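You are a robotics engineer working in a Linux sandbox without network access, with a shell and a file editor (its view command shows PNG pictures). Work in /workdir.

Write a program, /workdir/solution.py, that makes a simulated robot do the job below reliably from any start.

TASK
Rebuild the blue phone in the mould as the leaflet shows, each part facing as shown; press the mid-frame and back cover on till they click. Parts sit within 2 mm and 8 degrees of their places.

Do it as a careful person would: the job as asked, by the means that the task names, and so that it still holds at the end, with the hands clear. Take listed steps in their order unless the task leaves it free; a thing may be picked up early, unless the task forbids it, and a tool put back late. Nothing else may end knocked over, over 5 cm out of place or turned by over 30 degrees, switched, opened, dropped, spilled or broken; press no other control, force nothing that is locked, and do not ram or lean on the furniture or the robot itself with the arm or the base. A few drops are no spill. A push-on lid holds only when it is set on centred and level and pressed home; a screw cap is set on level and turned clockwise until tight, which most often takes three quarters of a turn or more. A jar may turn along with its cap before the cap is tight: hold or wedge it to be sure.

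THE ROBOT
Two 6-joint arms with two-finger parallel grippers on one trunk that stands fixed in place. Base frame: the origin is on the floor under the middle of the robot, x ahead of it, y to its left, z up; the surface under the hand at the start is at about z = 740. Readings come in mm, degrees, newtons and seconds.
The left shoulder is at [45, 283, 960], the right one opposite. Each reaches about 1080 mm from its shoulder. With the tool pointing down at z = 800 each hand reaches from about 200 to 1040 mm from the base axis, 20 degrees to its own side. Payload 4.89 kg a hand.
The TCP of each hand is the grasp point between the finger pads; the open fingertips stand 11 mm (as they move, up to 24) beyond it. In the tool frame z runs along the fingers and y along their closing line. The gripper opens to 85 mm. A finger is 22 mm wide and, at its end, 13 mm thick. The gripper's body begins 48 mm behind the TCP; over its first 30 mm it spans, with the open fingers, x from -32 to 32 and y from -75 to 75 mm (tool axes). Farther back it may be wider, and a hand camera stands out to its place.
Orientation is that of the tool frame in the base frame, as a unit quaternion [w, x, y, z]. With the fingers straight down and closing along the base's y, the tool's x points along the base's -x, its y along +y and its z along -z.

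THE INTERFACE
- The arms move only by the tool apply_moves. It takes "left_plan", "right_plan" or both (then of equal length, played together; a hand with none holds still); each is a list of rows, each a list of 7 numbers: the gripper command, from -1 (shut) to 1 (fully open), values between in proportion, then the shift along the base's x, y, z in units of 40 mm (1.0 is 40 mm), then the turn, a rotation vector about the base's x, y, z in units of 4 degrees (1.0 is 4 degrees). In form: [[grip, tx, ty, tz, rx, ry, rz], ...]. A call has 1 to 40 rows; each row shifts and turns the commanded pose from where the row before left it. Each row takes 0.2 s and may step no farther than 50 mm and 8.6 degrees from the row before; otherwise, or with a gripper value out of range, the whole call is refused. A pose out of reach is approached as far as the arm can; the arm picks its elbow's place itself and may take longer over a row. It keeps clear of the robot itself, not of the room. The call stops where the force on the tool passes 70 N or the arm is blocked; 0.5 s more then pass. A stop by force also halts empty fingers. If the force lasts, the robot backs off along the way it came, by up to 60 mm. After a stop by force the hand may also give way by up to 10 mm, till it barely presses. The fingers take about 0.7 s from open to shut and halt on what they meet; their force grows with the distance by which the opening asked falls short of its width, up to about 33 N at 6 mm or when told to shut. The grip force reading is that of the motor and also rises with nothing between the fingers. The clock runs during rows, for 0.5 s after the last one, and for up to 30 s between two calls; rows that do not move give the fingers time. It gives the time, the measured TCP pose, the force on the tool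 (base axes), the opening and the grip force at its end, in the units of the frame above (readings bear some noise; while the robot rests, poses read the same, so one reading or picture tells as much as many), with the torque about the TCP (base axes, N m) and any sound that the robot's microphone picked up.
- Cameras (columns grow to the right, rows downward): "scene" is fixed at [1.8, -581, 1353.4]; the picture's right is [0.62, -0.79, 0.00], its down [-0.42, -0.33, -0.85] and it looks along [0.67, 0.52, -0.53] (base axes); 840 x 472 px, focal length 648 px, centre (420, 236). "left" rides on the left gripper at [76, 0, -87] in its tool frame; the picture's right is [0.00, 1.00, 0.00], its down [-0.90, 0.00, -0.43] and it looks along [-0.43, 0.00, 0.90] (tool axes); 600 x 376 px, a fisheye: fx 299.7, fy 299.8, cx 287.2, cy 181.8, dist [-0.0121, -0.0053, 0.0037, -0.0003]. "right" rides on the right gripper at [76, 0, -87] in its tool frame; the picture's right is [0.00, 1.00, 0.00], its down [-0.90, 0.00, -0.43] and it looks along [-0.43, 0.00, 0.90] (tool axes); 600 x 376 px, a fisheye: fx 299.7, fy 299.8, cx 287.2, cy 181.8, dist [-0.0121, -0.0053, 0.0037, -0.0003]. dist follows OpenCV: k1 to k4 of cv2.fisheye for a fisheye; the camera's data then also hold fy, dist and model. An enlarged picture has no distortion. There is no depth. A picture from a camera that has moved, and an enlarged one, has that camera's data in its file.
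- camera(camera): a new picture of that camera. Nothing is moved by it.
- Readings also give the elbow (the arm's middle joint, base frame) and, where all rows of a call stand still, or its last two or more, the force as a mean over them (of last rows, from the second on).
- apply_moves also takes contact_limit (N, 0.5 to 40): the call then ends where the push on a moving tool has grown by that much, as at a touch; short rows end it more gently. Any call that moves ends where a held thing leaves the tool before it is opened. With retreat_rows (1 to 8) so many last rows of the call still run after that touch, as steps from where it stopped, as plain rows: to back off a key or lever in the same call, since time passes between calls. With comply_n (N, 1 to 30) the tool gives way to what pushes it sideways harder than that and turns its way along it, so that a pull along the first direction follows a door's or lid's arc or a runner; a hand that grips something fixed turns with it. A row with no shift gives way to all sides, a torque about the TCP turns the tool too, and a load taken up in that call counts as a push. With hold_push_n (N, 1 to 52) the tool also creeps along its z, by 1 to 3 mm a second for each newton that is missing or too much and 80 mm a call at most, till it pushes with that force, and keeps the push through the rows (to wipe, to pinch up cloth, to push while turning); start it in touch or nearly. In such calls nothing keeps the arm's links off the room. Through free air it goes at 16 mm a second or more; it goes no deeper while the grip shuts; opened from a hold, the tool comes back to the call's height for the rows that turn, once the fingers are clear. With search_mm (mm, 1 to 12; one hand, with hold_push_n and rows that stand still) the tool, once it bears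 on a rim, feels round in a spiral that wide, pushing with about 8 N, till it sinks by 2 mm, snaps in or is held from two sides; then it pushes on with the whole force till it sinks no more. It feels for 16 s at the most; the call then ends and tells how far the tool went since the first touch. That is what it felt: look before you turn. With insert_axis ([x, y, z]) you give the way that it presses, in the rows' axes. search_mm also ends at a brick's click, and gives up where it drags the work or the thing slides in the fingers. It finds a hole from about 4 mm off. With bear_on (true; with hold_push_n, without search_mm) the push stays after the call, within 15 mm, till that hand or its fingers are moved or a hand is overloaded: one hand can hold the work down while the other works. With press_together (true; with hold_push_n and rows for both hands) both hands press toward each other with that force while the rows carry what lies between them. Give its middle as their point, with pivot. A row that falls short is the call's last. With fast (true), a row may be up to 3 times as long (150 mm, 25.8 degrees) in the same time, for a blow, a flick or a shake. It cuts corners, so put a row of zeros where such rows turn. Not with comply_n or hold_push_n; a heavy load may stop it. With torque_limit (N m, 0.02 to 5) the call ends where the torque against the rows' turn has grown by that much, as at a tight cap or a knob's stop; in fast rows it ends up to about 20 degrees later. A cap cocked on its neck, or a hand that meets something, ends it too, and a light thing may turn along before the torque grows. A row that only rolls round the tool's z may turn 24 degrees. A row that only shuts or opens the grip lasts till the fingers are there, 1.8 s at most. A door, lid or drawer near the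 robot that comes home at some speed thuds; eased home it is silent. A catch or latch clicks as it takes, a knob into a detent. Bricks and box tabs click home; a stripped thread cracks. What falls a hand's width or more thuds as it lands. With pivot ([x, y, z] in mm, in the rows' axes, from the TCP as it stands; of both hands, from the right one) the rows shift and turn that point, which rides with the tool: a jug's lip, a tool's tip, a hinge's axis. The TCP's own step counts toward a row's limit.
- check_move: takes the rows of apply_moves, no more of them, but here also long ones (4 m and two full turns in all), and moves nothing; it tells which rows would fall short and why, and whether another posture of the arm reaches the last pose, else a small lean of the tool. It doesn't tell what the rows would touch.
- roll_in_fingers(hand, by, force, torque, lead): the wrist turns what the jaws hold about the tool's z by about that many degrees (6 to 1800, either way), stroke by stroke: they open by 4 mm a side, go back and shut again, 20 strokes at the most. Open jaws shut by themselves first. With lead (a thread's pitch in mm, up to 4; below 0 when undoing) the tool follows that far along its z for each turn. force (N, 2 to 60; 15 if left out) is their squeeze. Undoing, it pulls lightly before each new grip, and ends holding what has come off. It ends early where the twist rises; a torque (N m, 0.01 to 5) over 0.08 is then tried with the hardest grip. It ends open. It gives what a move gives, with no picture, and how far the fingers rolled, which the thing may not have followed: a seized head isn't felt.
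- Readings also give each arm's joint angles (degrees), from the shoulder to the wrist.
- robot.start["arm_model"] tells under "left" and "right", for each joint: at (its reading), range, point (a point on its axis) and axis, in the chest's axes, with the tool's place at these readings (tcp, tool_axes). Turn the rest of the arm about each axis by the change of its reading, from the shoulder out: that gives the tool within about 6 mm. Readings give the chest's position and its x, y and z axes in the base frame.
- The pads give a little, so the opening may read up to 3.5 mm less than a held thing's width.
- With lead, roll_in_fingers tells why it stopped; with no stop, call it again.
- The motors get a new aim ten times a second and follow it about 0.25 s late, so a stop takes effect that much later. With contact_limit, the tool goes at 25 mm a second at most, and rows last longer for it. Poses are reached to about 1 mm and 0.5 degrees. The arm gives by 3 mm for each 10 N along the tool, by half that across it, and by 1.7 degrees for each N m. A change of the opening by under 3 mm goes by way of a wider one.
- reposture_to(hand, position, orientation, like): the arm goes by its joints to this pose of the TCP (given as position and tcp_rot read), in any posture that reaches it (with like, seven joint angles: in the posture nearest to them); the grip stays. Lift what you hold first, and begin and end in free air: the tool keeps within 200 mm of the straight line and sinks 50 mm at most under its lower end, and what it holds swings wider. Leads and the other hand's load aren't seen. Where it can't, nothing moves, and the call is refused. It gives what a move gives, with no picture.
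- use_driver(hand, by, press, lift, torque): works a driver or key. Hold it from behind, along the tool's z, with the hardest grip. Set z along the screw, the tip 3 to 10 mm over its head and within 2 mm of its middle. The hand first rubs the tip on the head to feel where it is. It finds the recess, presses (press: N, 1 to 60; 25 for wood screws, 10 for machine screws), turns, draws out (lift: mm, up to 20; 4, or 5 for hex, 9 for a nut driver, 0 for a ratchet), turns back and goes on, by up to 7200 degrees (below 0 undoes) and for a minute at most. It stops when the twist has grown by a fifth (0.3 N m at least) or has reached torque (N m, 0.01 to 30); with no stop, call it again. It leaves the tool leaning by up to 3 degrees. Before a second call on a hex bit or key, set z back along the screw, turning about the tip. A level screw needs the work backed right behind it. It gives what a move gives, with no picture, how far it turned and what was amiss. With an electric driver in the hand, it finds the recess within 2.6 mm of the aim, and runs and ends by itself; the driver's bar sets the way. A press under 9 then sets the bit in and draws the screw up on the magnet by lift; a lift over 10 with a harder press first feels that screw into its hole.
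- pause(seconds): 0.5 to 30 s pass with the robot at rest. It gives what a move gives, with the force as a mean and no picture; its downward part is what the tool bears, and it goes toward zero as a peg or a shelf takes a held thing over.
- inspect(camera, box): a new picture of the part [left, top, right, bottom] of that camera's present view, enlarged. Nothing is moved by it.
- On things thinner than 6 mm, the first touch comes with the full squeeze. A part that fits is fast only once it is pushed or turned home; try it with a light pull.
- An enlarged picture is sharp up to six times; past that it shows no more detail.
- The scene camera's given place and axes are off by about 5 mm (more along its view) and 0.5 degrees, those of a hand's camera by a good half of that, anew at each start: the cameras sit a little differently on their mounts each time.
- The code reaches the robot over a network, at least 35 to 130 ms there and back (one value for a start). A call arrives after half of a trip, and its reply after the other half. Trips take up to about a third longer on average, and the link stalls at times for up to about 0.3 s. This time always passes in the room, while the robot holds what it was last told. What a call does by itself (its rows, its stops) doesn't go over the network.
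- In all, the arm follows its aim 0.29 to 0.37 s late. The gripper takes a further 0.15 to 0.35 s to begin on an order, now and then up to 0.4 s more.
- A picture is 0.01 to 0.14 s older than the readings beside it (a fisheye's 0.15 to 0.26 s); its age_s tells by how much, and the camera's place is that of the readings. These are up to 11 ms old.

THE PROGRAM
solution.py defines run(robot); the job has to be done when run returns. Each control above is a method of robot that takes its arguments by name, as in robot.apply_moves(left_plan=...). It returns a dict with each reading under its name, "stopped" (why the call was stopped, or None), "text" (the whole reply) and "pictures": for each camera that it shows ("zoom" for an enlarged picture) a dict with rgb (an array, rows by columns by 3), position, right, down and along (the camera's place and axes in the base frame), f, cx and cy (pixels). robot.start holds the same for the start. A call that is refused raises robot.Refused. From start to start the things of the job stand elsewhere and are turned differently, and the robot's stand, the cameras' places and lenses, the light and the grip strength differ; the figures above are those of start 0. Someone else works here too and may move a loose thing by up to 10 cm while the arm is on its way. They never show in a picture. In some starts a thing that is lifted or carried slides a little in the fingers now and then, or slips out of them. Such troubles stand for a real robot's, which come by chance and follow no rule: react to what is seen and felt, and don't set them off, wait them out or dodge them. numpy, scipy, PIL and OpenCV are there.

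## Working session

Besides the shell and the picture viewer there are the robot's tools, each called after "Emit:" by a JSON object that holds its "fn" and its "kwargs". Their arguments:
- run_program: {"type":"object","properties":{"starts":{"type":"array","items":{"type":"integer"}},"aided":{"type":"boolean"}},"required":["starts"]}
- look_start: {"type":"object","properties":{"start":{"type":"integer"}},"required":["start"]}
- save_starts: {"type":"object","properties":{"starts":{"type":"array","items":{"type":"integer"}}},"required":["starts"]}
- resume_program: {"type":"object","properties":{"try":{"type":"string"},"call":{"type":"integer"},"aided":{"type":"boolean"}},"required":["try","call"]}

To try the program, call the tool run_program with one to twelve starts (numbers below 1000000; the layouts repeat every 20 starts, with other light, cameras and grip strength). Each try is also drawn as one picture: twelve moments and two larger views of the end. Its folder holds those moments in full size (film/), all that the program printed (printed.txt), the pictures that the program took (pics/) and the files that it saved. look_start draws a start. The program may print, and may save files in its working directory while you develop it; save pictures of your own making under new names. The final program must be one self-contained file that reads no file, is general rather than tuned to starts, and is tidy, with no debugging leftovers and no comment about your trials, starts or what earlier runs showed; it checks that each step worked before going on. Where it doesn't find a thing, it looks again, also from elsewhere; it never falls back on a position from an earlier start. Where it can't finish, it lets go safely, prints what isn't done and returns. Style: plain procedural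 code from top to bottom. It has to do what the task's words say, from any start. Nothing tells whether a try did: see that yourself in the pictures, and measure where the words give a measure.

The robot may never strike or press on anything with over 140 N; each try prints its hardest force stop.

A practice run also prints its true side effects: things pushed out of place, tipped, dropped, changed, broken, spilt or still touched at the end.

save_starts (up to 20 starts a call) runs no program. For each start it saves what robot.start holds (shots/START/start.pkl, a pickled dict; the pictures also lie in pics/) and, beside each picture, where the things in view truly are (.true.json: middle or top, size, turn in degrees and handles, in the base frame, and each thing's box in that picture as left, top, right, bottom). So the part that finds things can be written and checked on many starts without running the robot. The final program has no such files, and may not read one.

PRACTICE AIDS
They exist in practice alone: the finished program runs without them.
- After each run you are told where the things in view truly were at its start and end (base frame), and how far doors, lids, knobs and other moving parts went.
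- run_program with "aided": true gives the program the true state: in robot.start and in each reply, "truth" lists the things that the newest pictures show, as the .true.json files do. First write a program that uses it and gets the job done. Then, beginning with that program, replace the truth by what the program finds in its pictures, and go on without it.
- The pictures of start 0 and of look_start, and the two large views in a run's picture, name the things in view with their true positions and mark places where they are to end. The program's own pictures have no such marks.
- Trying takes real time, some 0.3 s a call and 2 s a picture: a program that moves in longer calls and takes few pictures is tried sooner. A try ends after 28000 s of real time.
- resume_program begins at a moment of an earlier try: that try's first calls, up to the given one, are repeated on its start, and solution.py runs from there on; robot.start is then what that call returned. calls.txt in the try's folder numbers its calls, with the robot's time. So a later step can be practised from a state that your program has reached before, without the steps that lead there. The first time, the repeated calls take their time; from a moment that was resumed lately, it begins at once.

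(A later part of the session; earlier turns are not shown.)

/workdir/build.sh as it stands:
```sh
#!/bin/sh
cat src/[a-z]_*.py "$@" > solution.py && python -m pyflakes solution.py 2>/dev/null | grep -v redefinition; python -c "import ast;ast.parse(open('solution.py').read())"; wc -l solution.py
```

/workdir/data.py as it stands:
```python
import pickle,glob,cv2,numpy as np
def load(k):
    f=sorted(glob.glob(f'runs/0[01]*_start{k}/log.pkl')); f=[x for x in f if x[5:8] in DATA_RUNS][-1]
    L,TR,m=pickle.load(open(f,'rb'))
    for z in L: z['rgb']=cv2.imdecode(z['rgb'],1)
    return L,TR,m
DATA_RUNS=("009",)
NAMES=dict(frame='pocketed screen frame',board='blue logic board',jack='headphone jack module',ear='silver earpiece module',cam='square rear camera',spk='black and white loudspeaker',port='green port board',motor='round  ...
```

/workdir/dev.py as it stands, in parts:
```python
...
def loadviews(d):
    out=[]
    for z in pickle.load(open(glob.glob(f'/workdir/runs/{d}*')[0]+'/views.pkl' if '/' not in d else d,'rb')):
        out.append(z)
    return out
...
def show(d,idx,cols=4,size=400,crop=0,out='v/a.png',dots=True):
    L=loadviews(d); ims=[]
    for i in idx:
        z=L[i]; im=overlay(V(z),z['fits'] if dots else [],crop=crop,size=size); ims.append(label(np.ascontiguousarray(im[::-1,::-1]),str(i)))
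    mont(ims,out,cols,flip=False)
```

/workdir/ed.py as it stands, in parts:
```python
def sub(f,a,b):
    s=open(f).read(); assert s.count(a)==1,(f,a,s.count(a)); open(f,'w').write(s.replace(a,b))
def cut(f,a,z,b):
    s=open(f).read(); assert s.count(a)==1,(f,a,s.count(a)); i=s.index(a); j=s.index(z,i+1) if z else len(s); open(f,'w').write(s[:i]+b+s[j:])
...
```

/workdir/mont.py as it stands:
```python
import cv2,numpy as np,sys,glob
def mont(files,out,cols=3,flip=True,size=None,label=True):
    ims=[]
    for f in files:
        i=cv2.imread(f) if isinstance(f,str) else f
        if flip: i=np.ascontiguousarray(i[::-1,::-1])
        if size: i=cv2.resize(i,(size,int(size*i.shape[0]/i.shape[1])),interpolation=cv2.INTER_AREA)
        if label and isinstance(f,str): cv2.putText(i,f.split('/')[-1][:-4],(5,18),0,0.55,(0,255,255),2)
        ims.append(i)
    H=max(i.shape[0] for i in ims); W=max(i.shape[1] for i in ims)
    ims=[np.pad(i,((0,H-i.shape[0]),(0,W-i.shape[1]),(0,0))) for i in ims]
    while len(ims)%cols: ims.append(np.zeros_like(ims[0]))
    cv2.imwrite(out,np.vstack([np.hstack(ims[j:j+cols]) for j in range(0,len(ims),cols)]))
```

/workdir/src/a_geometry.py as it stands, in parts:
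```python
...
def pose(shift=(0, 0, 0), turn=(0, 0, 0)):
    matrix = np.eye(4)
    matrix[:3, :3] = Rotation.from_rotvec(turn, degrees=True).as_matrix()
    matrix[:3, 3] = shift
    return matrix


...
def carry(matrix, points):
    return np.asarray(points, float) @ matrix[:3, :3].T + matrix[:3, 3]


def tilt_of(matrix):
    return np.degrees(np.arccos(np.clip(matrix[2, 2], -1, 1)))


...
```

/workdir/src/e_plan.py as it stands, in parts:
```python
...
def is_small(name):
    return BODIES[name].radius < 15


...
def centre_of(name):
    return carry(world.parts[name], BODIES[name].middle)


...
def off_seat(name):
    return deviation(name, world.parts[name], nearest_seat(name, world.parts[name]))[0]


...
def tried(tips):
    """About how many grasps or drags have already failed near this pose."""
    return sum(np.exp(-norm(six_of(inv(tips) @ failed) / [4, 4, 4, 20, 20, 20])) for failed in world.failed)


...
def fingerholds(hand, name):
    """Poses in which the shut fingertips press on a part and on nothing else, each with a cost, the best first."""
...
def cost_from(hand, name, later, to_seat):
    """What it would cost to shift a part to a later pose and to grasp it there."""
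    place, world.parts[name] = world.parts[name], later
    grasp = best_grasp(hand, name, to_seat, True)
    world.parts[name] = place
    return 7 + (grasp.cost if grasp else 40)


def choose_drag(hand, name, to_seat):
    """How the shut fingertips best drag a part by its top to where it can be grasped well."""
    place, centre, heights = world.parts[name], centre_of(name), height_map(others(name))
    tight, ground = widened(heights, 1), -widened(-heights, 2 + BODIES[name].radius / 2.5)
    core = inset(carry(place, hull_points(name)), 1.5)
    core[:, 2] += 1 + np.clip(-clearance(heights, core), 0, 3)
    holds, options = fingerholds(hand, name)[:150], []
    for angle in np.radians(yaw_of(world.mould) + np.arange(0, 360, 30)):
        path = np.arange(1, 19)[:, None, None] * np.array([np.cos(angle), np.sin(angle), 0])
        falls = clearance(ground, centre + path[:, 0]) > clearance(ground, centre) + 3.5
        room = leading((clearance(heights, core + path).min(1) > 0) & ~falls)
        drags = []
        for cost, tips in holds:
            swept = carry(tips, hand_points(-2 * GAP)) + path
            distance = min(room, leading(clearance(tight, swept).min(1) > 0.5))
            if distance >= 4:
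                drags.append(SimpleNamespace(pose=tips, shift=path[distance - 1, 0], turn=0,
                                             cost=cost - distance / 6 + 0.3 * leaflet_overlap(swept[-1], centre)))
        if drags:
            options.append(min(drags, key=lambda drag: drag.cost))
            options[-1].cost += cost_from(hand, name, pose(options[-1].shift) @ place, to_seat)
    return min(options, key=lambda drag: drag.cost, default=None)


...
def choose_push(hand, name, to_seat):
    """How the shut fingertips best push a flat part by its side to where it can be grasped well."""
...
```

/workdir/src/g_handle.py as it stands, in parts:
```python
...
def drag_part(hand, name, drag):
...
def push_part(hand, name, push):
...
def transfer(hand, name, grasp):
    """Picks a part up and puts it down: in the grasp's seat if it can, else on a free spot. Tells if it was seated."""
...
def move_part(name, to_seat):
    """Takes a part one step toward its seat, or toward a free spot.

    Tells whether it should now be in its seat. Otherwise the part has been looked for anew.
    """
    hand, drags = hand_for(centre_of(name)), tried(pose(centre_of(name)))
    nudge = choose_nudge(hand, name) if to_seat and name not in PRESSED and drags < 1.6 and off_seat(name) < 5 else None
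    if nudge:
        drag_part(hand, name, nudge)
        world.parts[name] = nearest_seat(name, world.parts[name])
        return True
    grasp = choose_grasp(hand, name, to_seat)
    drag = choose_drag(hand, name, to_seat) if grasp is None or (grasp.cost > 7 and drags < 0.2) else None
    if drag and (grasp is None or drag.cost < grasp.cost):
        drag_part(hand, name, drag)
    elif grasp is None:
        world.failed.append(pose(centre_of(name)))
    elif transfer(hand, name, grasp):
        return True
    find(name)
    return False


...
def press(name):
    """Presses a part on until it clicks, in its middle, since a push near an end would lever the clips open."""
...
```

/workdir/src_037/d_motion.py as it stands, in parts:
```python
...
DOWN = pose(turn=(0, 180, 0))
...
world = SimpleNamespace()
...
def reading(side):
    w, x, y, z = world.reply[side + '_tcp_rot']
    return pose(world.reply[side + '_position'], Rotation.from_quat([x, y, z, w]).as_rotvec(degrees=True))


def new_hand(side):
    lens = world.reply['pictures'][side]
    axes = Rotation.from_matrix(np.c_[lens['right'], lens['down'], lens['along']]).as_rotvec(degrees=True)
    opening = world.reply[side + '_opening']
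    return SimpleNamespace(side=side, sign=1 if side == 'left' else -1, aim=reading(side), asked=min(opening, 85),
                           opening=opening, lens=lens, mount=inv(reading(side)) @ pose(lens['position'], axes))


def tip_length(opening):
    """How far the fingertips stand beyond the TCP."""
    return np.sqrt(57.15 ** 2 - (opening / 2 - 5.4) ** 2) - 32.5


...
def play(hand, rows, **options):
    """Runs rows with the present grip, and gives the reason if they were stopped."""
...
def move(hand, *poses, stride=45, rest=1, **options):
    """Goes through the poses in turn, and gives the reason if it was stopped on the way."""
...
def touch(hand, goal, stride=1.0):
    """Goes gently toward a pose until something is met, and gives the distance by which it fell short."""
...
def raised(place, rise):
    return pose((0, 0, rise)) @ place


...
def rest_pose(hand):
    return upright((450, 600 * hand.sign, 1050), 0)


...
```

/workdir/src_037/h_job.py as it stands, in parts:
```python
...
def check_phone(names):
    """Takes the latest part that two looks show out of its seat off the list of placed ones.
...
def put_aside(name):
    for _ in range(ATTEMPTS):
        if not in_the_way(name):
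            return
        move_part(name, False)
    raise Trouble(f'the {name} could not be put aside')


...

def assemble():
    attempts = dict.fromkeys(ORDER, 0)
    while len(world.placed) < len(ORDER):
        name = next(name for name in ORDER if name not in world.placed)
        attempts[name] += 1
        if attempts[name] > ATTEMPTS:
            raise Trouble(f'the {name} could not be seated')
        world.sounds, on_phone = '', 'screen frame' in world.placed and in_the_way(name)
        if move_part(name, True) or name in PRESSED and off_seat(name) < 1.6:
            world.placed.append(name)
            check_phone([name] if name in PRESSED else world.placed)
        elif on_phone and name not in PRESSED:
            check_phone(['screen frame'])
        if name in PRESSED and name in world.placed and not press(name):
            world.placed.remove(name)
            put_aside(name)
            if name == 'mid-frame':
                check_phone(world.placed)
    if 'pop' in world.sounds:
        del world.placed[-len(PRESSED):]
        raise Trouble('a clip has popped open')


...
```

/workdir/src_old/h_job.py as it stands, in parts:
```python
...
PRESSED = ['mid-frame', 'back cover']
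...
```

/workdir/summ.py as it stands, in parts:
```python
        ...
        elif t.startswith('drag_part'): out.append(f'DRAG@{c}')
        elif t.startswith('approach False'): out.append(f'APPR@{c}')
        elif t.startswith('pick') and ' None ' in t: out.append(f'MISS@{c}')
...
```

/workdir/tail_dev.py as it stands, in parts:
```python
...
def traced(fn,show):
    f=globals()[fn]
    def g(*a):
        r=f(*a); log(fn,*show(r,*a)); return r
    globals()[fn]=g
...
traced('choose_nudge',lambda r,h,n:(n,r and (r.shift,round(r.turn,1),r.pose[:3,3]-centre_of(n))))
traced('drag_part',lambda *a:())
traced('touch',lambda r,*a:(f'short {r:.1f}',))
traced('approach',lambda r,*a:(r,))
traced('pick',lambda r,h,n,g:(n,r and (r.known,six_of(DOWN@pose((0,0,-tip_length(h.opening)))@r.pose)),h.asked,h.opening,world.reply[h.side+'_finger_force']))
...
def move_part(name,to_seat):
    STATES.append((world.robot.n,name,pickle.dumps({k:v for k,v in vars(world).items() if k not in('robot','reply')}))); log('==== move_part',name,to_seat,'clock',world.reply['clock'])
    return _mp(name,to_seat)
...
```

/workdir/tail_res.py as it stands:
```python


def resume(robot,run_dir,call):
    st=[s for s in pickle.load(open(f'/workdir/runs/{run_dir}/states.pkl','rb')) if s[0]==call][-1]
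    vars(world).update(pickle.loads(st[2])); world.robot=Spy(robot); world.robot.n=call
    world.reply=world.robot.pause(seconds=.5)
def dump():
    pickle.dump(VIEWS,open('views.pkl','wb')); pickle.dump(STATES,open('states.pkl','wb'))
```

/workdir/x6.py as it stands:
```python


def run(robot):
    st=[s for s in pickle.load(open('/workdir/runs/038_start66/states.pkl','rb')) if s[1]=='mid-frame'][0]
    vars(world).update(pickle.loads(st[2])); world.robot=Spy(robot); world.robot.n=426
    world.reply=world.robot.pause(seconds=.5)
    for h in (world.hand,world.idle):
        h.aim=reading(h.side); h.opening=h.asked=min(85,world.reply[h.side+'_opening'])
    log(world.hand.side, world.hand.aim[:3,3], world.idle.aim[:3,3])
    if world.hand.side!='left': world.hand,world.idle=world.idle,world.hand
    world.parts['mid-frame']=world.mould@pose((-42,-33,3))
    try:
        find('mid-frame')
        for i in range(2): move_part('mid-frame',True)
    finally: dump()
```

```bash
cd /workdir && python - <<'EOF'
from ed import *
sub(P,'''            options[-1].cost += cost_from(hand, name, pose(options[-1].shift) @ place, to_seat)
''','''            options[-1].cost += doubt + cost_from(hand, name, pose(options[-1].shift) @ place, to_seat)
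''')
sub(P,'''    holds, options = fingerholds(hand, name)[:150], []
''','''    holds, options = fingerholds(hand, name)[:150], []
    doubt = 6 * tried(pose(centre)) + tilt_of(place) / 3 * (not is_small(name))
''')
sub(G,'''    drag = choose_drag(hand, name, to_seat) if grasp is None or (grasp.cost > 7 and drags < 0.2) else None
    if drag and (grasp is None or drag.cost < grasp.cost):
        drag_part(hand, name, drag)
    elif grasp is None:
        world.failed.append(pose(centre_of(name)))
    elif transfer(hand, name, grasp):
''','''    cost, flat = grasp.cost if grasp else np.inf, not is_small(name) and tilt_of(world.parts[name]) < 50
    drag = choose_drag(hand, name, to_seat) if grasp is None or (cost > 7 and drags < 0.2) else None
    push = choose_push(hand, name, to_seat) if flat and cost > 20 else None
    best = min(filter(None, (grasp, drag, push)), key=lambda option: option.cost, default=None)
    if best is None:
        world.failed.append(pose(centre_of(name)))
    elif best is drag:
        drag_part(hand, name, drag)
    elif best is push:
        push_part(hand, name, push)
    elif transfer(hand, name, grasp):
''')
cut(H,'''        if move_part(name, True) or''',"    if 'pop' in","""        if on_phone and name in PRESSED:
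            put_aside(name)
            if name == 'mid-frame':
                check_phone(world.placed)
        elif move_part(name, True) or name in PRESSED and off_seat(name) < 1.6:
            world.placed.append(name)
            check_phone([name] if name in PRESSED else world.placed)
            if name in PRESSED and name in world.placed and not press(name):
                world.placed.remove(name)
        elif on_phone:
            check_phone(['screen frame'])
""")
sub('tail_dev.py',"traced('drag_part',lambda *a:())","traced('drag_part',lambda *a:())\ntraced('push_part',lambda *a:())\ntraced('choose_push',lambda r,h,n,t:(h.side,n,r and (f'cost {r.cost:.1f}',r.shift,r.pose[:3,3]-centre_of(n))))")
sub('summ.py',"        elif t.startswith('approach False')","        elif t.startswith('push_part'): out.append(f'PUSH@{c}')\n        elif t.startswith('DROP'): out.append(f'**{t}@{c}')\n        elif t.startswith('approach False')")
sub('x6.py',"        for i in range(2): move_part('mid-frame',True)","        assemble()")
EOF
sed -n '/^def assemble/,/^def clear/p' src/h_job.py; ./build.sh tail_dev.py tail_res.py x6.py
```

```text
def assemble():
    attempts = dict.fromkeys(ORDER, 0)
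    while len(world.placed) < len(ORDER):
        name = next(name for name in ORDER if name not in world.placed)
        attempts[name] += 1
        if attempts[name] > ATTEMPTS:
            raise Trouble(f'the {name} could not be seated')
        world.sounds, on_phone = '', 'screen frame' in world.placed and in_the_way(name)
        if on_phone and name in PRESSED:
            put_aside(name)
            if name == 'mid-frame':
                check_phone(world.placed)
        elif move_part(name, True) or name in PRESSED and off_seat(name) < 1.6:
            world.placed.append(name)
            check_phone([name] if name in PRESSED else world.placed)
            if name in PRESSED and name in world.placed and not press(name):
                world.placed.remove(name)
        elif on_phone:
            check_phone(['screen frame'])
    if 'pop' in world.sounds:
        del world.placed[-len(PRESSED):]
        raise Trouble('a clip has popped open')


def clear_hands():
1656 solution.py
```

Emit:
{"fn": "resume_program", "kwargs": {"try": "037_start66", "call": 426, "aided": true}}

```text
start 66: the program crashed; ended at 2014 s after 185 calls; force stops 0; side effects: none; picture: runs/040_start66/film.png
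truly, at the start (base frame, mm): pocketed screen frame middle [698.0, -17.0, 748.0], turned -177.0 degrees; blue logic board middle [580.0, -76.0, 744.0], turned -24.0 degrees; headphone jack module middle [463.0, -293.0, 742.0], turned 47.0 degrees; silver earpiece module middle [591.0, -196.0, 745.0], turned 81.0 degrees; square rear camera middle [678.0, -214.0, 746.0], turned -116.0 degrees; black and white loudspeaker middle [458.0, -57.0, 742.0], turned 5.0 degrees; green port board middle [690.0, -309.0, 742.0], turned -29.0 degrees; round vibration motor middle [592.0, -141.0, 745.0], turned 52.0 degrees; yellow-banded battery middle [712.0, 86.0, 752.0], turned 74.0 degrees; small mid-frame middle [482.0, 214.0, 749.0], turned 10.0 degrees; blue back cover middle [481.0, 102.0, 750.0], turned -93.0 degrees; label middle [471.0, -440.0, 815.0], turned -90.0 degrees; label feeder middle [511.0, -440.0, 777.0], turned -90.0 degrees; mailer left inner wall middle [445.0, -568.0, 741.0], turned to 0.0 degrees (shut 90.0, open 0.0); mailer left wall top middle [445.0, -600.0, 741.0], turned to 0.0 degrees (shut 90.0, open 0.0); mailer left back ear middle [529.0, -640.0, 741.0], turned to 0.0 degrees (shut 90.0, open 0.0)
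truly, at the end (base frame, mm): pocketed screen frame middle [590.0, 0.0, 759.0], turned -90.0 degrees; blue logic board middle [618.0, 0.0, 761.0], turned -89.0 degrees; headphone jack module middle [634.0, 46.0, 751.0], turned 98.0 degrees; silver earpiece module middle [641.0, 0.0, 761.0], turned 92.0 degrees; square rear camera middle [658.0, -109.0, 749.0], turned -111.0 degrees; black and white loudspeaker middle [486.0, -36.0, 742.0], turned -8.0 degrees; green port board middle [520.0, -3.0, 751.0], turned -82.0 degrees; round vibration motor middle [514.0, -23.0, 751.0], turned 169.0 degrees; yellow-banded battery middle [537.0, -6.0, 764.0], turned -50.0 degrees; small mid-frame middle [509.0, 13.0, 757.0], turned -25.0 degrees; blue back cover middle [480.0, 106.0, 751.0], turned -89.0 degrees; label middle [471.0, -440.0, 815.0], turned -90.0 degrees; mailer left wall top middle [445.0, -600.0, 741.0], turned to 0.0 degrees (shut 90.0, open 0.0); mailer left inner wall middle [445.0, -568.0, 741.0], turned to 0.0 degrees (shut 90.0, open 0.0); mailer left outer wall middle [445.0, -632.0, 741.0], turned to -0.0 degrees (shut 90.0, open 0.0); label feeder middle [511.0, -440.0, 777.0], turned -90.0 degrees
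truly, parts that move: mailer left inner wall turns from 90 (shut) to 0 (open) degrees: 0 at the start, 0 to 0 on the way, 0 at the end; mailer left wall top turns from 90 (shut) to 0 (open) degrees: 0 at the start, 0 to 0 on the way, 0 at the end; mailer left back ear turns from 90 (shut) to 0 (open) degrees: 0 at the start, 0 to 0 on the way, 0 at the end; mailer left outer wall turns from 90 (shut) to 0 (open) degrees: -0 at the start, -0 to -0 on the way, -0 at the end
Traceback (most recent call last):
  File "solution.py", line 1655, in run
    assemble()
    ~~~~~~~~^^
  File "solution.py", line 1518, in assemble
    put_aside(name)
    ~~~~~~~~~^^^^^^
  File "solution.py", line 1489, in put_aside
    raise Trouble(f'the {name} could not be put aside')
<run_path>.Trouble: the mid-frame could not be put aside
```

```bash
cd /workdir && grep -v "dev \|watch\|touch short 0.0" runs/040_start66/log.txt | cut -c1-210 | head -70; python -c "
from dev import *
L=loadviews('040_start66'); print(len(L)); show('040_start66',range(min(20,len(L))),5,380,dots=False)"
```

```text
[427] right [ 447.9 -593.1 1050.5] [578.4  46.5 907.2]
[431]   recognise v 0 mid-frame s0.79 c0.94 [564.44  47.3  755.61] yaw -81.4 tilt 26.3 ([564.0, 48.0, 757.0], -83.0, 26)
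[431] find mid-frame [564.16  47.17 756.75] yaw -81.4 tilt 26.3 ([564.0, 48.0, 757.0], -83.0, 26) cpu 6
[431] ==== move_part mid-frame False clock 1092.3
[431] choose_grasp left mid-frame None
[431] choose_drag left mid-frame ('cost 53.6', array([16.,  0.,  0.]), array([0.  , 0.  , 8.85]))
[431] choose_push left mid-frame ('cost 22.9', array([-83.06, -12.51,  -0.  ]), array([72.63, 10.94,  0.65]))
[434]     hover v 2 mid-frame s0.91 c0.91 [-0.41  0.8  -0.94 -0.31  0.07 -0.44] ([564.0, 48.0, 757.0], -83.0, 26)
[438] push_part
[442]   recognise v 3 mid-frame s0.82 c0.92 [483.69  22.48 755.45] yaw -68.6 tilt 27.9 ([485.0, 22.0, 756.0], -69.0, 28)
[442] find mid-frame [483.63  22.53 755.71] yaw -68.6 tilt 27.9 ([485.0, 22.0, 756.0], -69.0, 28) cpu 32
[442] ==== move_part mid-frame False clock 1141.2
[442] choose_grasp left mid-frame None
[442] choose_drag left mid-frame ('cost 37.7', array([-18.,  -0.,   0.]), array([0.  , 0.  , 9.56]))
[442] choose_push left mid-frame ('cost 20.8', array([  7.66, -19.55,  -0.  ]), array([-25.81,  32.96, -15.01]))
[445]     hover v 5 mid-frame s0.94 c0.92 [-0.27  2.52  0.36  0.01  0.11  0.1 ] ([485.0, 22.0, 756.0], -69.0, 28)
[449] push_part
[453]   recognise v 6 mid-frame s0.91 c0.93 [500.95  12.7  755.49] yaw -42.7 tilt 27.0 ([501.0, 12.0, 756.0], -43.0, 27)
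[453] find mid-frame [500.93  12.77 755.85] yaw -42.7 tilt 27.0 ([501.0, 12.0, 756.0], -43.0, 27) cpu 61
[453] ==== move_part mid-frame False clock 1196.4
[453] choose_grasp left mid-frame None
[453] choose_drag left mid-frame ('cost 56.0', array([-2.5 , -4.33,  0.  ]), array([0. , 0. , 9.1]))
[453] choose_push left mid-frame ('cost 20.9', array([-11.02,  10.18,  -0.  ]), array([ 37.74, -18.52,   7.66]))
[456]     hover v 8 mid-frame s0.85 c0.89 [ 0.94 -0.28 -0.06 -0.14  0.12 -0.04] ([501.0, 12.0, 756.0], -43.0, 27)
[458]    stop touch g stopped in row 7 (left hand): the force on the tool changed by as much as was asked; the commanded pose now li [0.1, 0.1, 0.1]
[458] touch short 1.2
[459] push_part
[463]   recognise v 9 mid-frame s0.90 c0.93 [499.03  12.27 753.29] yaw -43.7 tilt 28.1 ([499.0, 13.0, 756.0], -44.0, 28)
[463] find mid-frame [498.46  12.07 756.03] yaw -43.7 tilt 28.1 ([499.0, 13.0, 756.0], -44.0, 28) cpu 94
[463] ==== move_part mid-frame False clock 1243.4
[463] choose_grasp left mid-frame None
[463] choose_drag left mid-frame ('cost 57.2', array([-18.,  -0.,   0.]), array([0.  , 0.  , 9.39]))
[463] choose_push left mid-frame ('cost 21.1', array([-8.67,  8.3 , -0.  ]), array([ 28.98, -27.72,   7.15]))
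[466]     hover v 11 mid-frame s0.84 c0.91 [-0.21  1.88 -1.76 -0.78  0.33  0.07] ([499.0, 13.0, 756.0], -44.0, 28)
[468]    stop touch g stopped in row 10 (left hand): the force on the tool changed by as much as was asked; the commanded pose now l [-0.1, -0.6, -0.2]
[468] touch short 3.7
[469] push_part
[473]   recognise v 12 mid-frame s0.76 c0.92 [498.96  13.88 754.84] yaw -44.1 tilt 27.5 ([499.0, 13.0, 756.0], -44.0, 28)
[473] find mid-frame [498.31  14.26 758.09] yaw -44.1 tilt 27.5 ([499.0, 13.0, 756.0], -44.0, 28) cpu 135
[473] ==== move_part mid-frame False clock 1292.5
[473] choose_grasp left mid-frame ('width 56.0 pitch 0.0 slide 0.0 rise 3.7 bite 2.2 length 18.9 grounded 1.0 cramp 0.0 leaflet 0.0 flush 0.0 cost 18.1', 'INDIRECT', 'wrist 76 lean 28')
[476]     hover v 14 mid-frame s0.82 c0.91 [ 0.63 -0.1  -3.03 -0.47 -0.08  0.05] ([499.0, 13.0, 756.0], -44.0, 28)
[478]    stop touch g stopped in row 11 (left hand): the force on the tool changed by as much as was asked; the commanded pose now l [0.5, 0.8, 0.7]
[478] touch short 2.0
[478] approach True
[481]    stop pick g stopped in row 3 (left hand): the held thing left the tool; the commanded pose is now the measured one [-0.9, 0.1, -0.6]
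[482] pick mid-frame (np.False_, array([  0.37,  -0.21,  -2.99,  -1.53,  -1.31, -89.45])) 53.000000000000114 49.8 0.1
[488]   recognise v 17 mid-frame s0.76 c0.93 [499.59  13.15 755.27] yaw -44.6 tilt 27.6 ([499.0, 13.0, 756.0], -45.0, 28)
[488] find mid-frame [499.46  13.23 755.88] yaw -44.6 tilt 27.6 ([499.0, 13.0, 756.0], -45.0, 28) cpu 143
[488] ==== move_part mid-frame False clock 1323.3
[488] choose_grasp left mid-frame None
[488] choose_drag left mid-frame ('cost 61.9', array([-15.59,  -9.  ,   0.  ]), array([0.  , 0.  , 9.12]))
[488] choose_push left mid-frame ('cost 21.1', array([ 12.81, -12.64,  -0.  ]), array([-37.02,  19.66, -15.18]))
[491]     hover v 19 mid-frame s0.90 c0.92 [-0.   -0.36 -0.34 -0.8   0.07  0.29] ([499.0, 13.0, 756.0], -45.0, 28)
[495] push_part
[499]   recognise v 20 mid-frame s0.91 c0.94 [509.31  12.83 756.2 ] yaw -25.4 tilt 29.7 ([509.0, 13.0, 757.0], -25.0, 30)
[499] find mid-frame [509.02  14.52 765.74] yaw -25.4 tilt 29.7 ([509.0, 13.0, 757.0], -25.0, 30) cpu 190
[499] ==== move_part mid-frame False clock 1374.3
[499] choose_grasp left mid-frame ('width 56.0 pitch 0.0 slide 0.0 rise 1.2 bite 4.7 length 18.9 grounded 0.0 cramp 0.0 leaflet 0.0 flush 0.0 cost 14.6', 'INDIRECT', 'wrist -85 lean 30')
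[499] choose_drag left mid-frame ('cost 29.7', array([ -9.  , -15.59,   0.  ]), array([0.  , 0.  , 9.83]))
[502]     hover v 22 mid-frame s0.44 c0.78 [-2.9  -0.7  -5.13  2.36  0.22 -0.51] ([509.0, 13.0, 757.0], -25.0, 30)
[502] approach False
[503] pick mid-frame None 61.000000000000114 61.2 0.0
[507]   recognise v 23 mid-frame s0.78 c0.92 [508.62  11.13 755.55] yaw -25.3 tilt 29.7 ([509.0, 13.0, 757.0], -25.0, 30)
[507] find mid-frame [506.9   12.25 764.37] yaw -25.3 tilt 29.7 ([509.0, 13.0, 757.0], -25.0, 30) cpu 235
[507] ==== move_part mid-frame False clock 1419.9
[507] choose_grasp left mid-frame ('width 56.0 pitch 0.0 slide 0.0 rise 1.2 bite 4.7 length 18.9 grounded 0.0 cramp 0.0 leaflet 0.0 flush 0.0 cost 14.6', 'INDIRECT', 'wrist 95 lean 30')
[507] choose_drag left mid-frame ('cost 30.4', array([ -9.  , -15.59,   0.  ]), array([0.  , 0.  , 9.83]))
[510]     hover v 25 mid-frame s0.79 c0.88 [-0.66  1.63 -7.34  0.04 -0.3  -0.19] ([509.0, 13.0, 757.0], -25.0, 30)
[510] approach False
64
```

View /workdir/v/a.png

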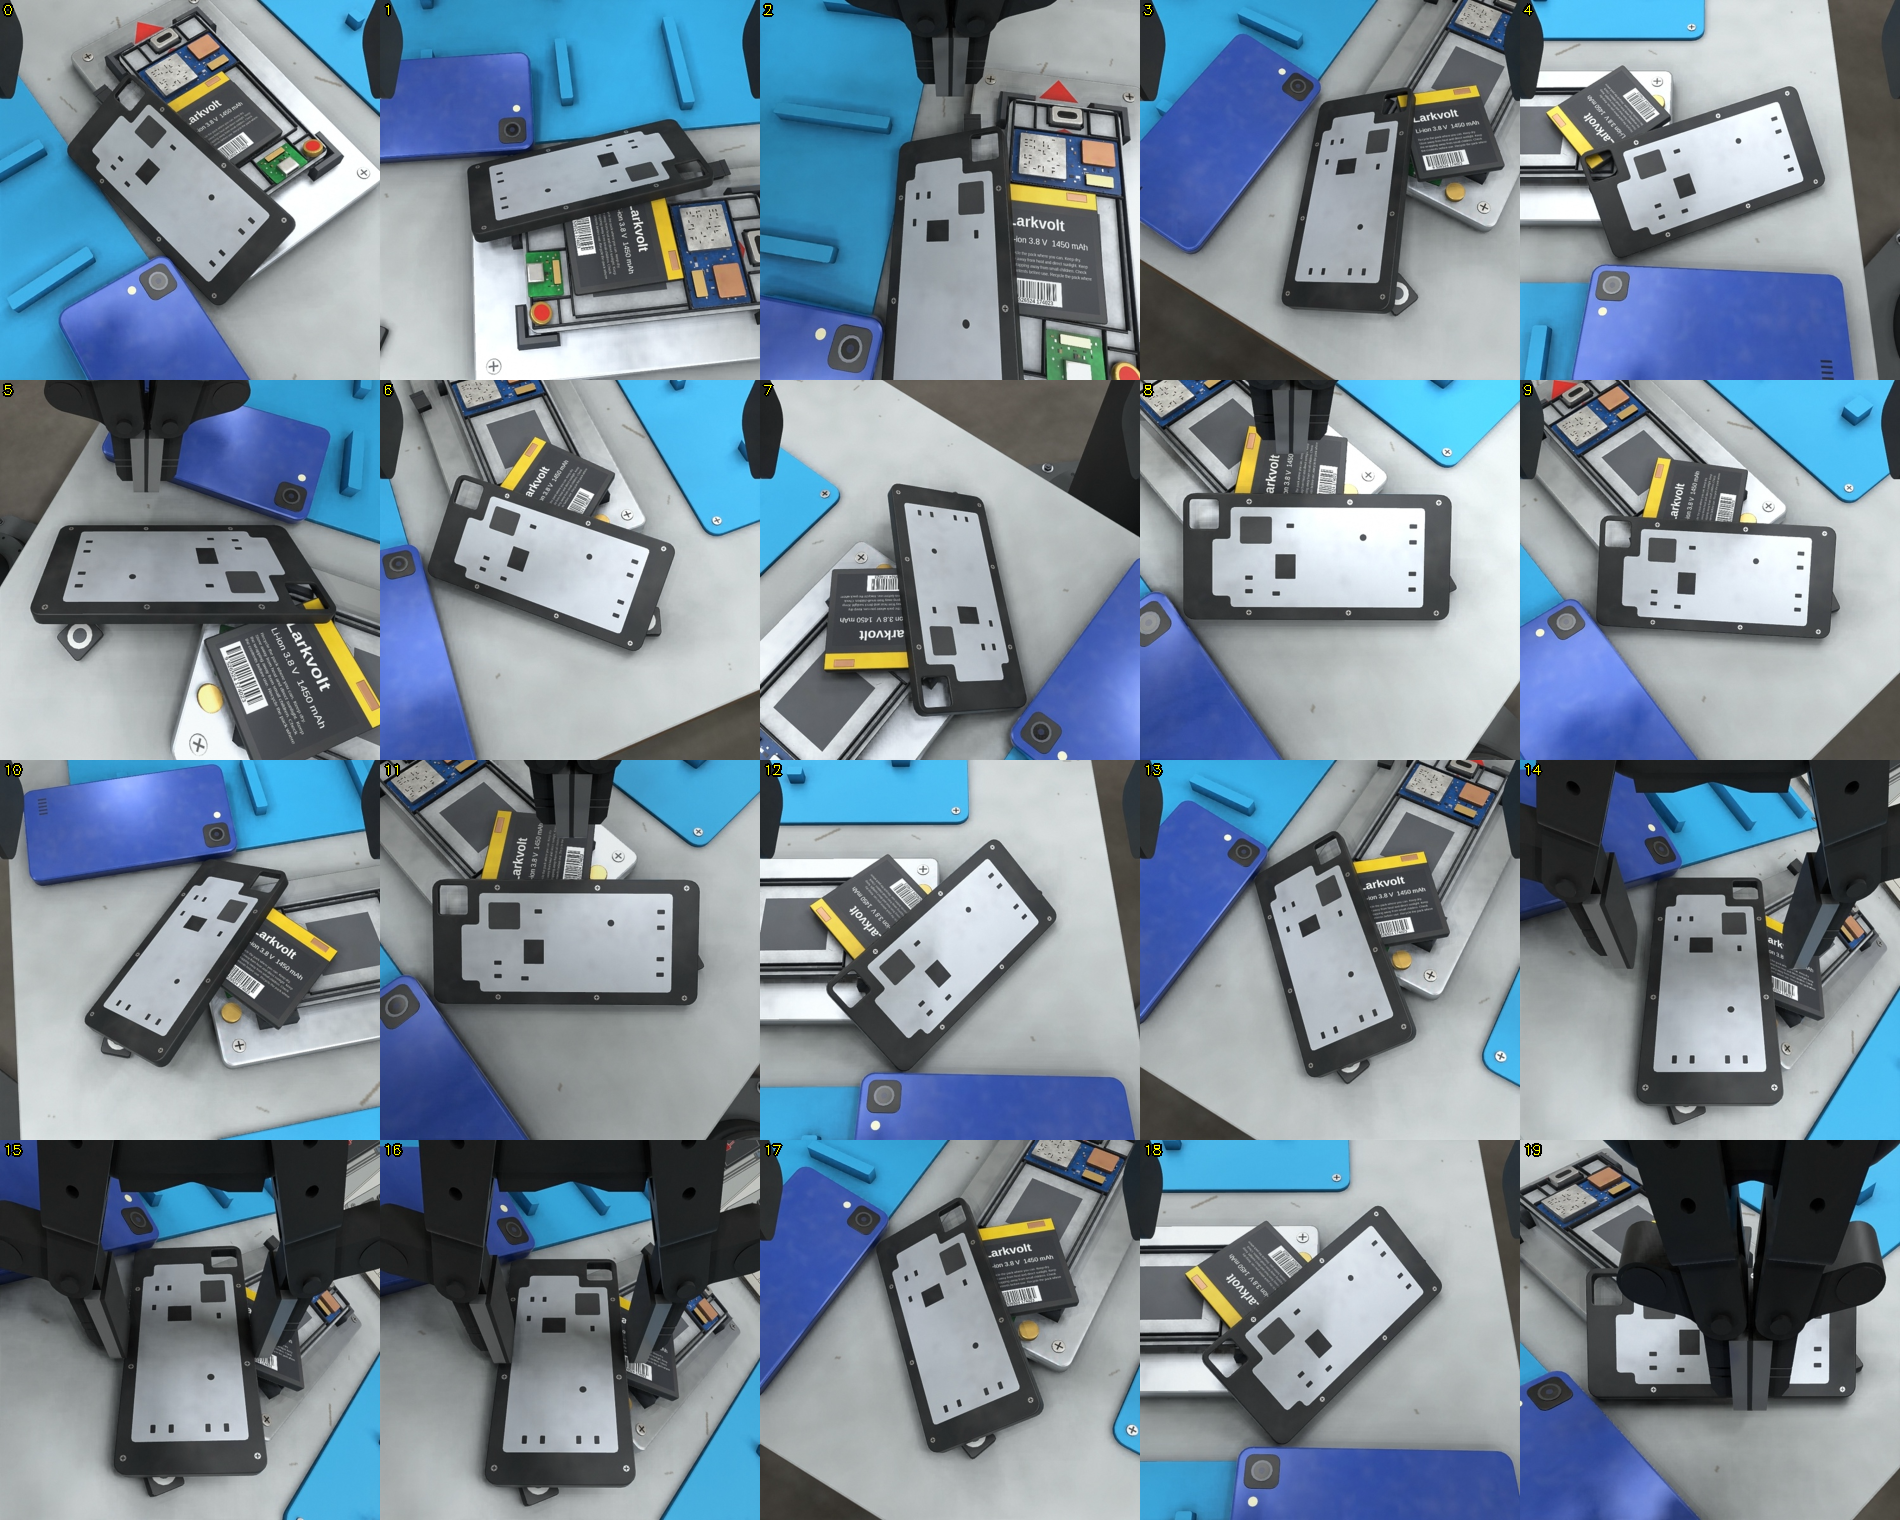

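```bash
cd /workdir && cat > x7.py <<'EOF'


def run(robot):
    world.robot, world.reply = robot, robot.start
    world.parts, world.placed, world.failed, world.sounds = {}, [], [], ''
    world.hand, world.idle = new_hand('left'), new_hand('right')
    move(world.idle, rest_pose(world.idle))
    world.mould = pose((590, 0, 749), (0, 0, -90))
    h = world.hand
    h.asked = 61
    spot = np.array([445., 15, 740])
    for roll in (0, 8, 16, 22, 28, 35, 45):
        zs = []
        for sgn in (1, -1):
            R = pose(turn=(0, 0, 90)) @ pose(turn=(sgn * roll, 0, 0)) @ DOWN
            tips = [np.array([0, s * 30.5, tip_length(61)]) for s in (1, -1)]
            tip = min(tips, key=lambda t: carry(R, t)[2])
            tool = pose(spot - carry(R, tip)) @ R
            if roll == 0:
                tool[:2, 3] = spot[:2]
            move(h, raised(tool, 40), raised(tool, 14), rest=2)
            for k in range(2):
                touch(h, raised(tool, -4), 1)
                play(h, [[0] * 6] * 4, hold_push_n=4)
                T = reading('left')
                low = min(carry(T, (0, s * h.opening / 2, tip_length(h.opening)))[2] for s in (1, -1))
                zs.append(low - 740)
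                h.aim = T
                move(h, raised(tool, 14), stride=10)
        print(roll, np.round(zs, 2), 'mean', round(np.mean(zs), 2), 'opening', h.opening, flush=True)
EOF
./build.sh x7.py
```

```text
1583 solution.py
```

Emit:
{"fn": "run_program", "kwargs": {"starts": [66], "aided": true}}

```text
start 66: the program ran to its end; ended at 197 s after 99 calls; force stops 0; side effects: none; picture: runs/041_start66/film.png
truly, at the start (base frame, mm): pocketed screen frame middle [698.0, -17.0, 748.0], turned -177.0 degrees; blue logic board middle [580.0, -76.0, 744.0], turned -24.0 degrees; headphone jack module middle [463.0, -293.0, 742.0], turned 47.0 degrees; silver earpiece module middle [591.0, -196.0, 745.0], turned 81.0 degrees; square rear camera middle [678.0, -214.0, 746.0], turned -116.0 degrees; black and white loudspeaker middle [458.0, -57.0, 742.0], turned 5.0 degrees; green port board middle [690.0, -309.0, 742.0], turned -29.0 degrees; round vibration motor middle [592.0, -141.0, 745.0], turned 52.0 degrees; yellow-banded battery middle [712.0, 86.0, 752.0], turned 74.0 degrees; small mid-frame middle [482.0, 214.0, 749.0], turned 10.0 degrees; blue back cover middle [481.0, 102.0, 750.0], turned -93.0 degrees; label middle [471.0, -440.0, 815.0], turned -90.0 degrees; label feeder middle [511.0, -440.0, 777.0], turned -90.0 degrees; mailer left inner wall middle [445.0, -568.0, 741.0], turned to 0.0 degrees (shut 90.0, open 0.0); mailer left wall top middle [445.0, -600.0, 741.0], turned to 0.0 degrees (shut 90.0, open 0.0); mailer left back ear middle [529.0, -640.0, 741.0], turned to 0.0 degrees (shut 90.0, open 0.0)
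truly, at the end (base frame, mm): pocketed screen frame middle [698.0, -17.0, 748.0], turned -177.0 degrees; blue logic board middle [580.0, -76.0, 744.0], turned -24.0 degrees; headphone jack module middle [463.0, -293.0, 742.0], turned 47.0 degrees; silver earpiece module middle [591.0, -196.0, 745.0], turned 81.0 degrees; square rear camera middle [678.0, -214.0, 746.0], turned -116.0 degrees; black and white loudspeaker middle [458.0, -57.0, 742.0], turned 5.0 degrees; green port board middle [690.0, -309.0, 742.0], turned -29.0 degrees; round vibration motor middle [592.0, -141.0, 745.0], turned 52.0 degrees; yellow-banded battery middle [712.0, 86.0, 752.0], turned 74.0 degrees; small mid-frame middle [482.0, 214.0, 749.0], turned 10.0 degrees; blue back cover middle [481.0, 102.0, 750.0], turned -93.0 degrees; label middle [471.0, -440.0, 815.0], turned -90.0 degrees; mailer left wall top middle [445.0, -600.0, 741.0], turned to 0.0 degrees (shut 90.0, open 0.0); mailer left inner wall middle [445.0, -568.0, 741.0], turned to 0.0 degrees (shut 90.0, open 0.0); mailer left outer wall middle [445.0, -632.0, 741.0], turned to -0.0 degrees (shut 90.0, open 0.0); mailer left back ear middle [529.0, -640.0, 741.0], turned to 0.0 degrees (shut 90.0, open 0.0)
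truly, parts that move: mailer left inner wall turns from 90 (shut) to 0 (open) degrees: 0 at the start, 0 to 0 on the way, 0 at the end; mailer left wall top turns from 90 (shut) to 0 (open) degrees: 0 at the start, 0 to 0 on the way, 0 at the end; mailer left back ear turns from 90 (shut) to 0 (open) degrees: 0 at the start, 0 to 0 on the way, 0 at the end; mailer left outer wall turns from 90 (shut) to 0 (open) degrees: -0 at the start, -0 to -0 on the way, -0 at the end
0 [-0.24 -0.41  0.19 -0.76] mean -0.31 opening 61.3
8 [1.08 0.43 1.1  0.3 ] mean 0.73 opening 61.1
16 [1.59 2.66 0.99 1.78] mean 1.75 opening 61.3
22 [2.77 2.96 2.25 4.33] mean 3.08 opening 61.2
28 [4.02 4.43 3.43 3.83] mean 3.93 opening 61.1
35 [6.12 5.82 5.38 3.91] mean 5.31 opening 61.3
45 [4.58 5.56 4.68 8.17] mean 5.75 opening 61.2
```

```bash
cd /workdir; ls; wc -l src/*.py; diff -r src src_037 | head -300
```

```text
allviews.pkl
build.sh
cal.py
campairs.pkl
camviews.pkl
collect.py
data.py
dev.py
ed.py
eng.py
exp1.py
exp2.py
exp3.py
exp_lib.py
fit_batt.pkl
fit_board.pkl
fit_cam.pkl
fit_cover.pkl
fit_ear.pkl
fit_frame.pkl
fit_jack.pkl
fit_mid.pkl
fit_motor.pkl
fit_port.pkl
fit_spk.pkl
good_037.py
init.pkl
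lib0.py
m2.py
m3.py
m4.py
m5.py
m6.py
m7.py
m8.py
m9.py
m_mould.py
mont.py
mos.py
mould_fit.pkl
mould_fit2.pkl
mould_fit3.pkl
o1.txt
o2.txt
partviews.pkl
pics
q.py
runs
seqs.pkl
shots
solution.py
src
src_037
src_old
start0
summ.py
t1.py
t10.py
t11.py
t12.py
t13.py
t14.py
t15.py
t16.py
t17.py
t18.py
t19.py
t2.py
t20.py
t21.py
t22.py
t23.py
t24.py
t3.py
t30.py
t31.py
t32.py
t33.py
t34.py
t35.py
t36.py
t37.py
t4.py
t5.py
t6.py
t7.py
t8.py
t9.py
tail_dev.py
tail_log.py
tail_res.py
v
x1.py
x2.py
x3.py
x4.py
x5.py
x6.py
x7.py
  121 src/a_geometry.py
   95 src/b_models.py
  295 src/c_vision.py
  187 src/d_motion.py
  356 src/e_plan.py
  153 src/f_find.py
  210 src/g_handle.py
  136 src/h_job.py
 1553 total
diff -r src/a_geometry.py src_037/a_geometry.py
14d13
< from scipy.spatial import ConvexHull
diff -r src/e_plan.py src_037/e_plan.py
246,253d245
< def cost_from(hand, name, later, to_seat):
<     """What it would cost to shift a part to a later pose and to grasp it there."""
<     place, world.parts[name] = world.parts[name], later
<     grasp = best_grasp(hand, name, to_seat, True)
<     world.parts[name] = place
<     return 7 + (grasp.cost if grasp else 40)
< 
< 
261d252
<     doubt = 6 * tried(pose(centre)) + tilt_of(place) / 3 * (not is_small(name))
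275c266,269
<             options[-1].cost += doubt + cost_from(hand, name, pose(options[-1].shift) @ place, to_seat)
---
>             world.parts[name] = pose(options[-1].shift) @ place
>             grasp = best_grasp(hand, name, to_seat, True)
>             options[-1].cost += 7 + (grasp.cost if grasp else 40)
>             world.parts[name] = place
277,330d270
< 
< 
< def underside(name, place):
<     x, y, _ = BODIES[name].size / 2 - 2
<     return carry(place, np.mgrid[-x:x:30j, -y:y:60j, 0:1].reshape(3, -1).T)
< 
< 
< def resting(name, place, heights):
<     """The pose in which a flat part comes to rest on the map, near a given one."""
<     ground = underside(name, place)
<     ground[:, 2] -= clearance(heights, ground)
<     planes = ConvexHull(np.r_[ground, [place[:3, 3] - (0, 0, 200)]]).equations
<     planes = planes[planes[:, 2] > 0.1]
<     falls = planes @ place[:, 3] / planes[:, 2]
<     rest = swing(place[:3, 2], planes[falls.argmax(), :3]) @ place
<     rest[:3, 3] = place[:3, 3] - (0, 0, falls.max())
<     return rest
< 
< 
< def sliding(name, step, heights, climb):
<     """The poses of a flat part that slides until it meets a rise higher than climb, the bench's edge or the leaflet."""
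<     places = [world.parts[name]]
<     for _ in range(40):
<         rest = resting(name, resting(name, places[-1], heights), heights)
<         points = underside(name, rest) + step
<         gaps = clearance(heights, points)
<         if gaps.min() < -climb or gaps.max() > 60 or leaflet_overlap(points + 3 * step, centre_of(name)):
<             break
<         places.append(pose(step) @ rest)
<     return places
< 
< 
< def choose_push(hand, name, to_seat):
<     """How the shut fingertips best push a flat part by its side to where it can be grasped well."""
<     place, centre, heights = world.parts[name], centre_of(name), height_map(others(name))
<     tight, hull, options = widened(heights, 1), hull_points(name), []
<     for yaw in yaw_of(place) + np.arange(0, 360, 90):
<         axes = upright(centre, yaw)
<         (along, across, _), step = carry(inv(axes) @ place, hull).T, 3 * axes[:3, 0]
<         places, strokes = sliding(name, step, heights, 1 + tried(pose(centre)) / 2), []
<         for aside in (0, -6, 6, -12, 12):
<             tips = axes @ pose((along.min() - 14, aside, 0), (0, 0, 180 * (abs(wrist_turn(hand, axes)) > 150)))
<             swept = carry(tips, hand_points(-2 * GAP)) + np.arange(len(places) + 1)[:, None, None] * step
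<             rises = 0.7 - np.minimum.accumulate(clearance(tight, swept).min(1))[1:]
<             face = hull[(along < along.min() + 5) & (abs(across - aside) < 6)]
<             tops = np.minimum.accumulate([carry(later, face)[:, 2].max(initial=0) for later in places])
<             strokes.append((leading(tops > centre[2] + rises + 2) - 1, tips, rises))
<         reach, tips, rises = max(strokes, key=lambda stroke: stroke[0])
<         for count in range(reach, 2, -5):
<             start = raised(tips, rises[count])
<             hand_over = leaflet_overlap(carry(start, hand_points(-2 * GAP)) + count * step, centre)
<             cost = cost_from(hand, name, places[count], to_seat) + count / 10 + 6 * tried(start) + 0.3 * hand_over
<             options.append(SimpleNamespace(pose=start, shift=(count + 1) * step, cost=cost))
<     return min(options, key=lambda push: push.cost, default=None)
diff -r src/g_handle.py src_037/g_handle.py
140,148d139
< def push_part(hand, name, push):
<     world.failed += [push.pose, pose(centre_of(name))]
<     tool = hover(hand, name, push.pose, 0)
<     if tool is not None and not touch(hand, tool):
<         move(hand, pose(push.shift) @ tool, stride=4, contact_limit=6)
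<         world.parts[name] = pose(hand.aim[:3, 3] - tool[:3, 3]) @ world.parts[name]
<     back_off(hand, 30)
< 
< 
176,182c167,168
<     cost, flat = grasp.cost if grasp else np.inf, not is_small(name) and tilt_of(world.parts[name]) < 50
<     drag = choose_drag(hand, name, to_seat) if grasp is None or (cost > 7 and drags < 0.2) else None
<     push = choose_push(hand, name, to_seat) if flat and cost > 20 else None
<     best = min(filter(None, (grasp, drag, push)), key=lambda option: option.cost, default=None)
<     if best is None:
<         world.failed.append(pose(centre_of(name)))
<     elif best is drag:
---
>     drag = choose_drag(hand, name, to_seat) if grasp is None or (grasp.cost > 7 and drags < 0.2) else None
>     if drag and (grasp is None or drag.cost < grasp.cost):
184,185c170,171
<     elif best is push:
<         push_part(hand, name, push)
---
>     elif grasp is None:
>         world.failed.append(pose(centre_of(name)))
diff -r src/h_job.py src_037/h_job.py
100,104c100
<         if on_phone and name in PRESSED:
<             put_aside(name)
<             if name == 'mid-frame':
<                 check_phone(world.placed)
<         elif move_part(name, True) or name in PRESSED and off_seat(name) < 1.6:
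---
>         if move_part(name, True) or name in PRESSED and off_seat(name) < 1.6:
107,109c103
<             if name in PRESSED and name in world.placed and not press(name):
<                 world.placed.remove(name)
<         elif on_phone:
---
>         elif on_phone and name not in PRESSED:
110a105,109
>         if name in PRESSED and name in world.placed and not press(name):
>             world.placed.remove(name)
>             put_aside(name)
>             if name == 'mid-frame':
>                 check_phone(world.placed)
```

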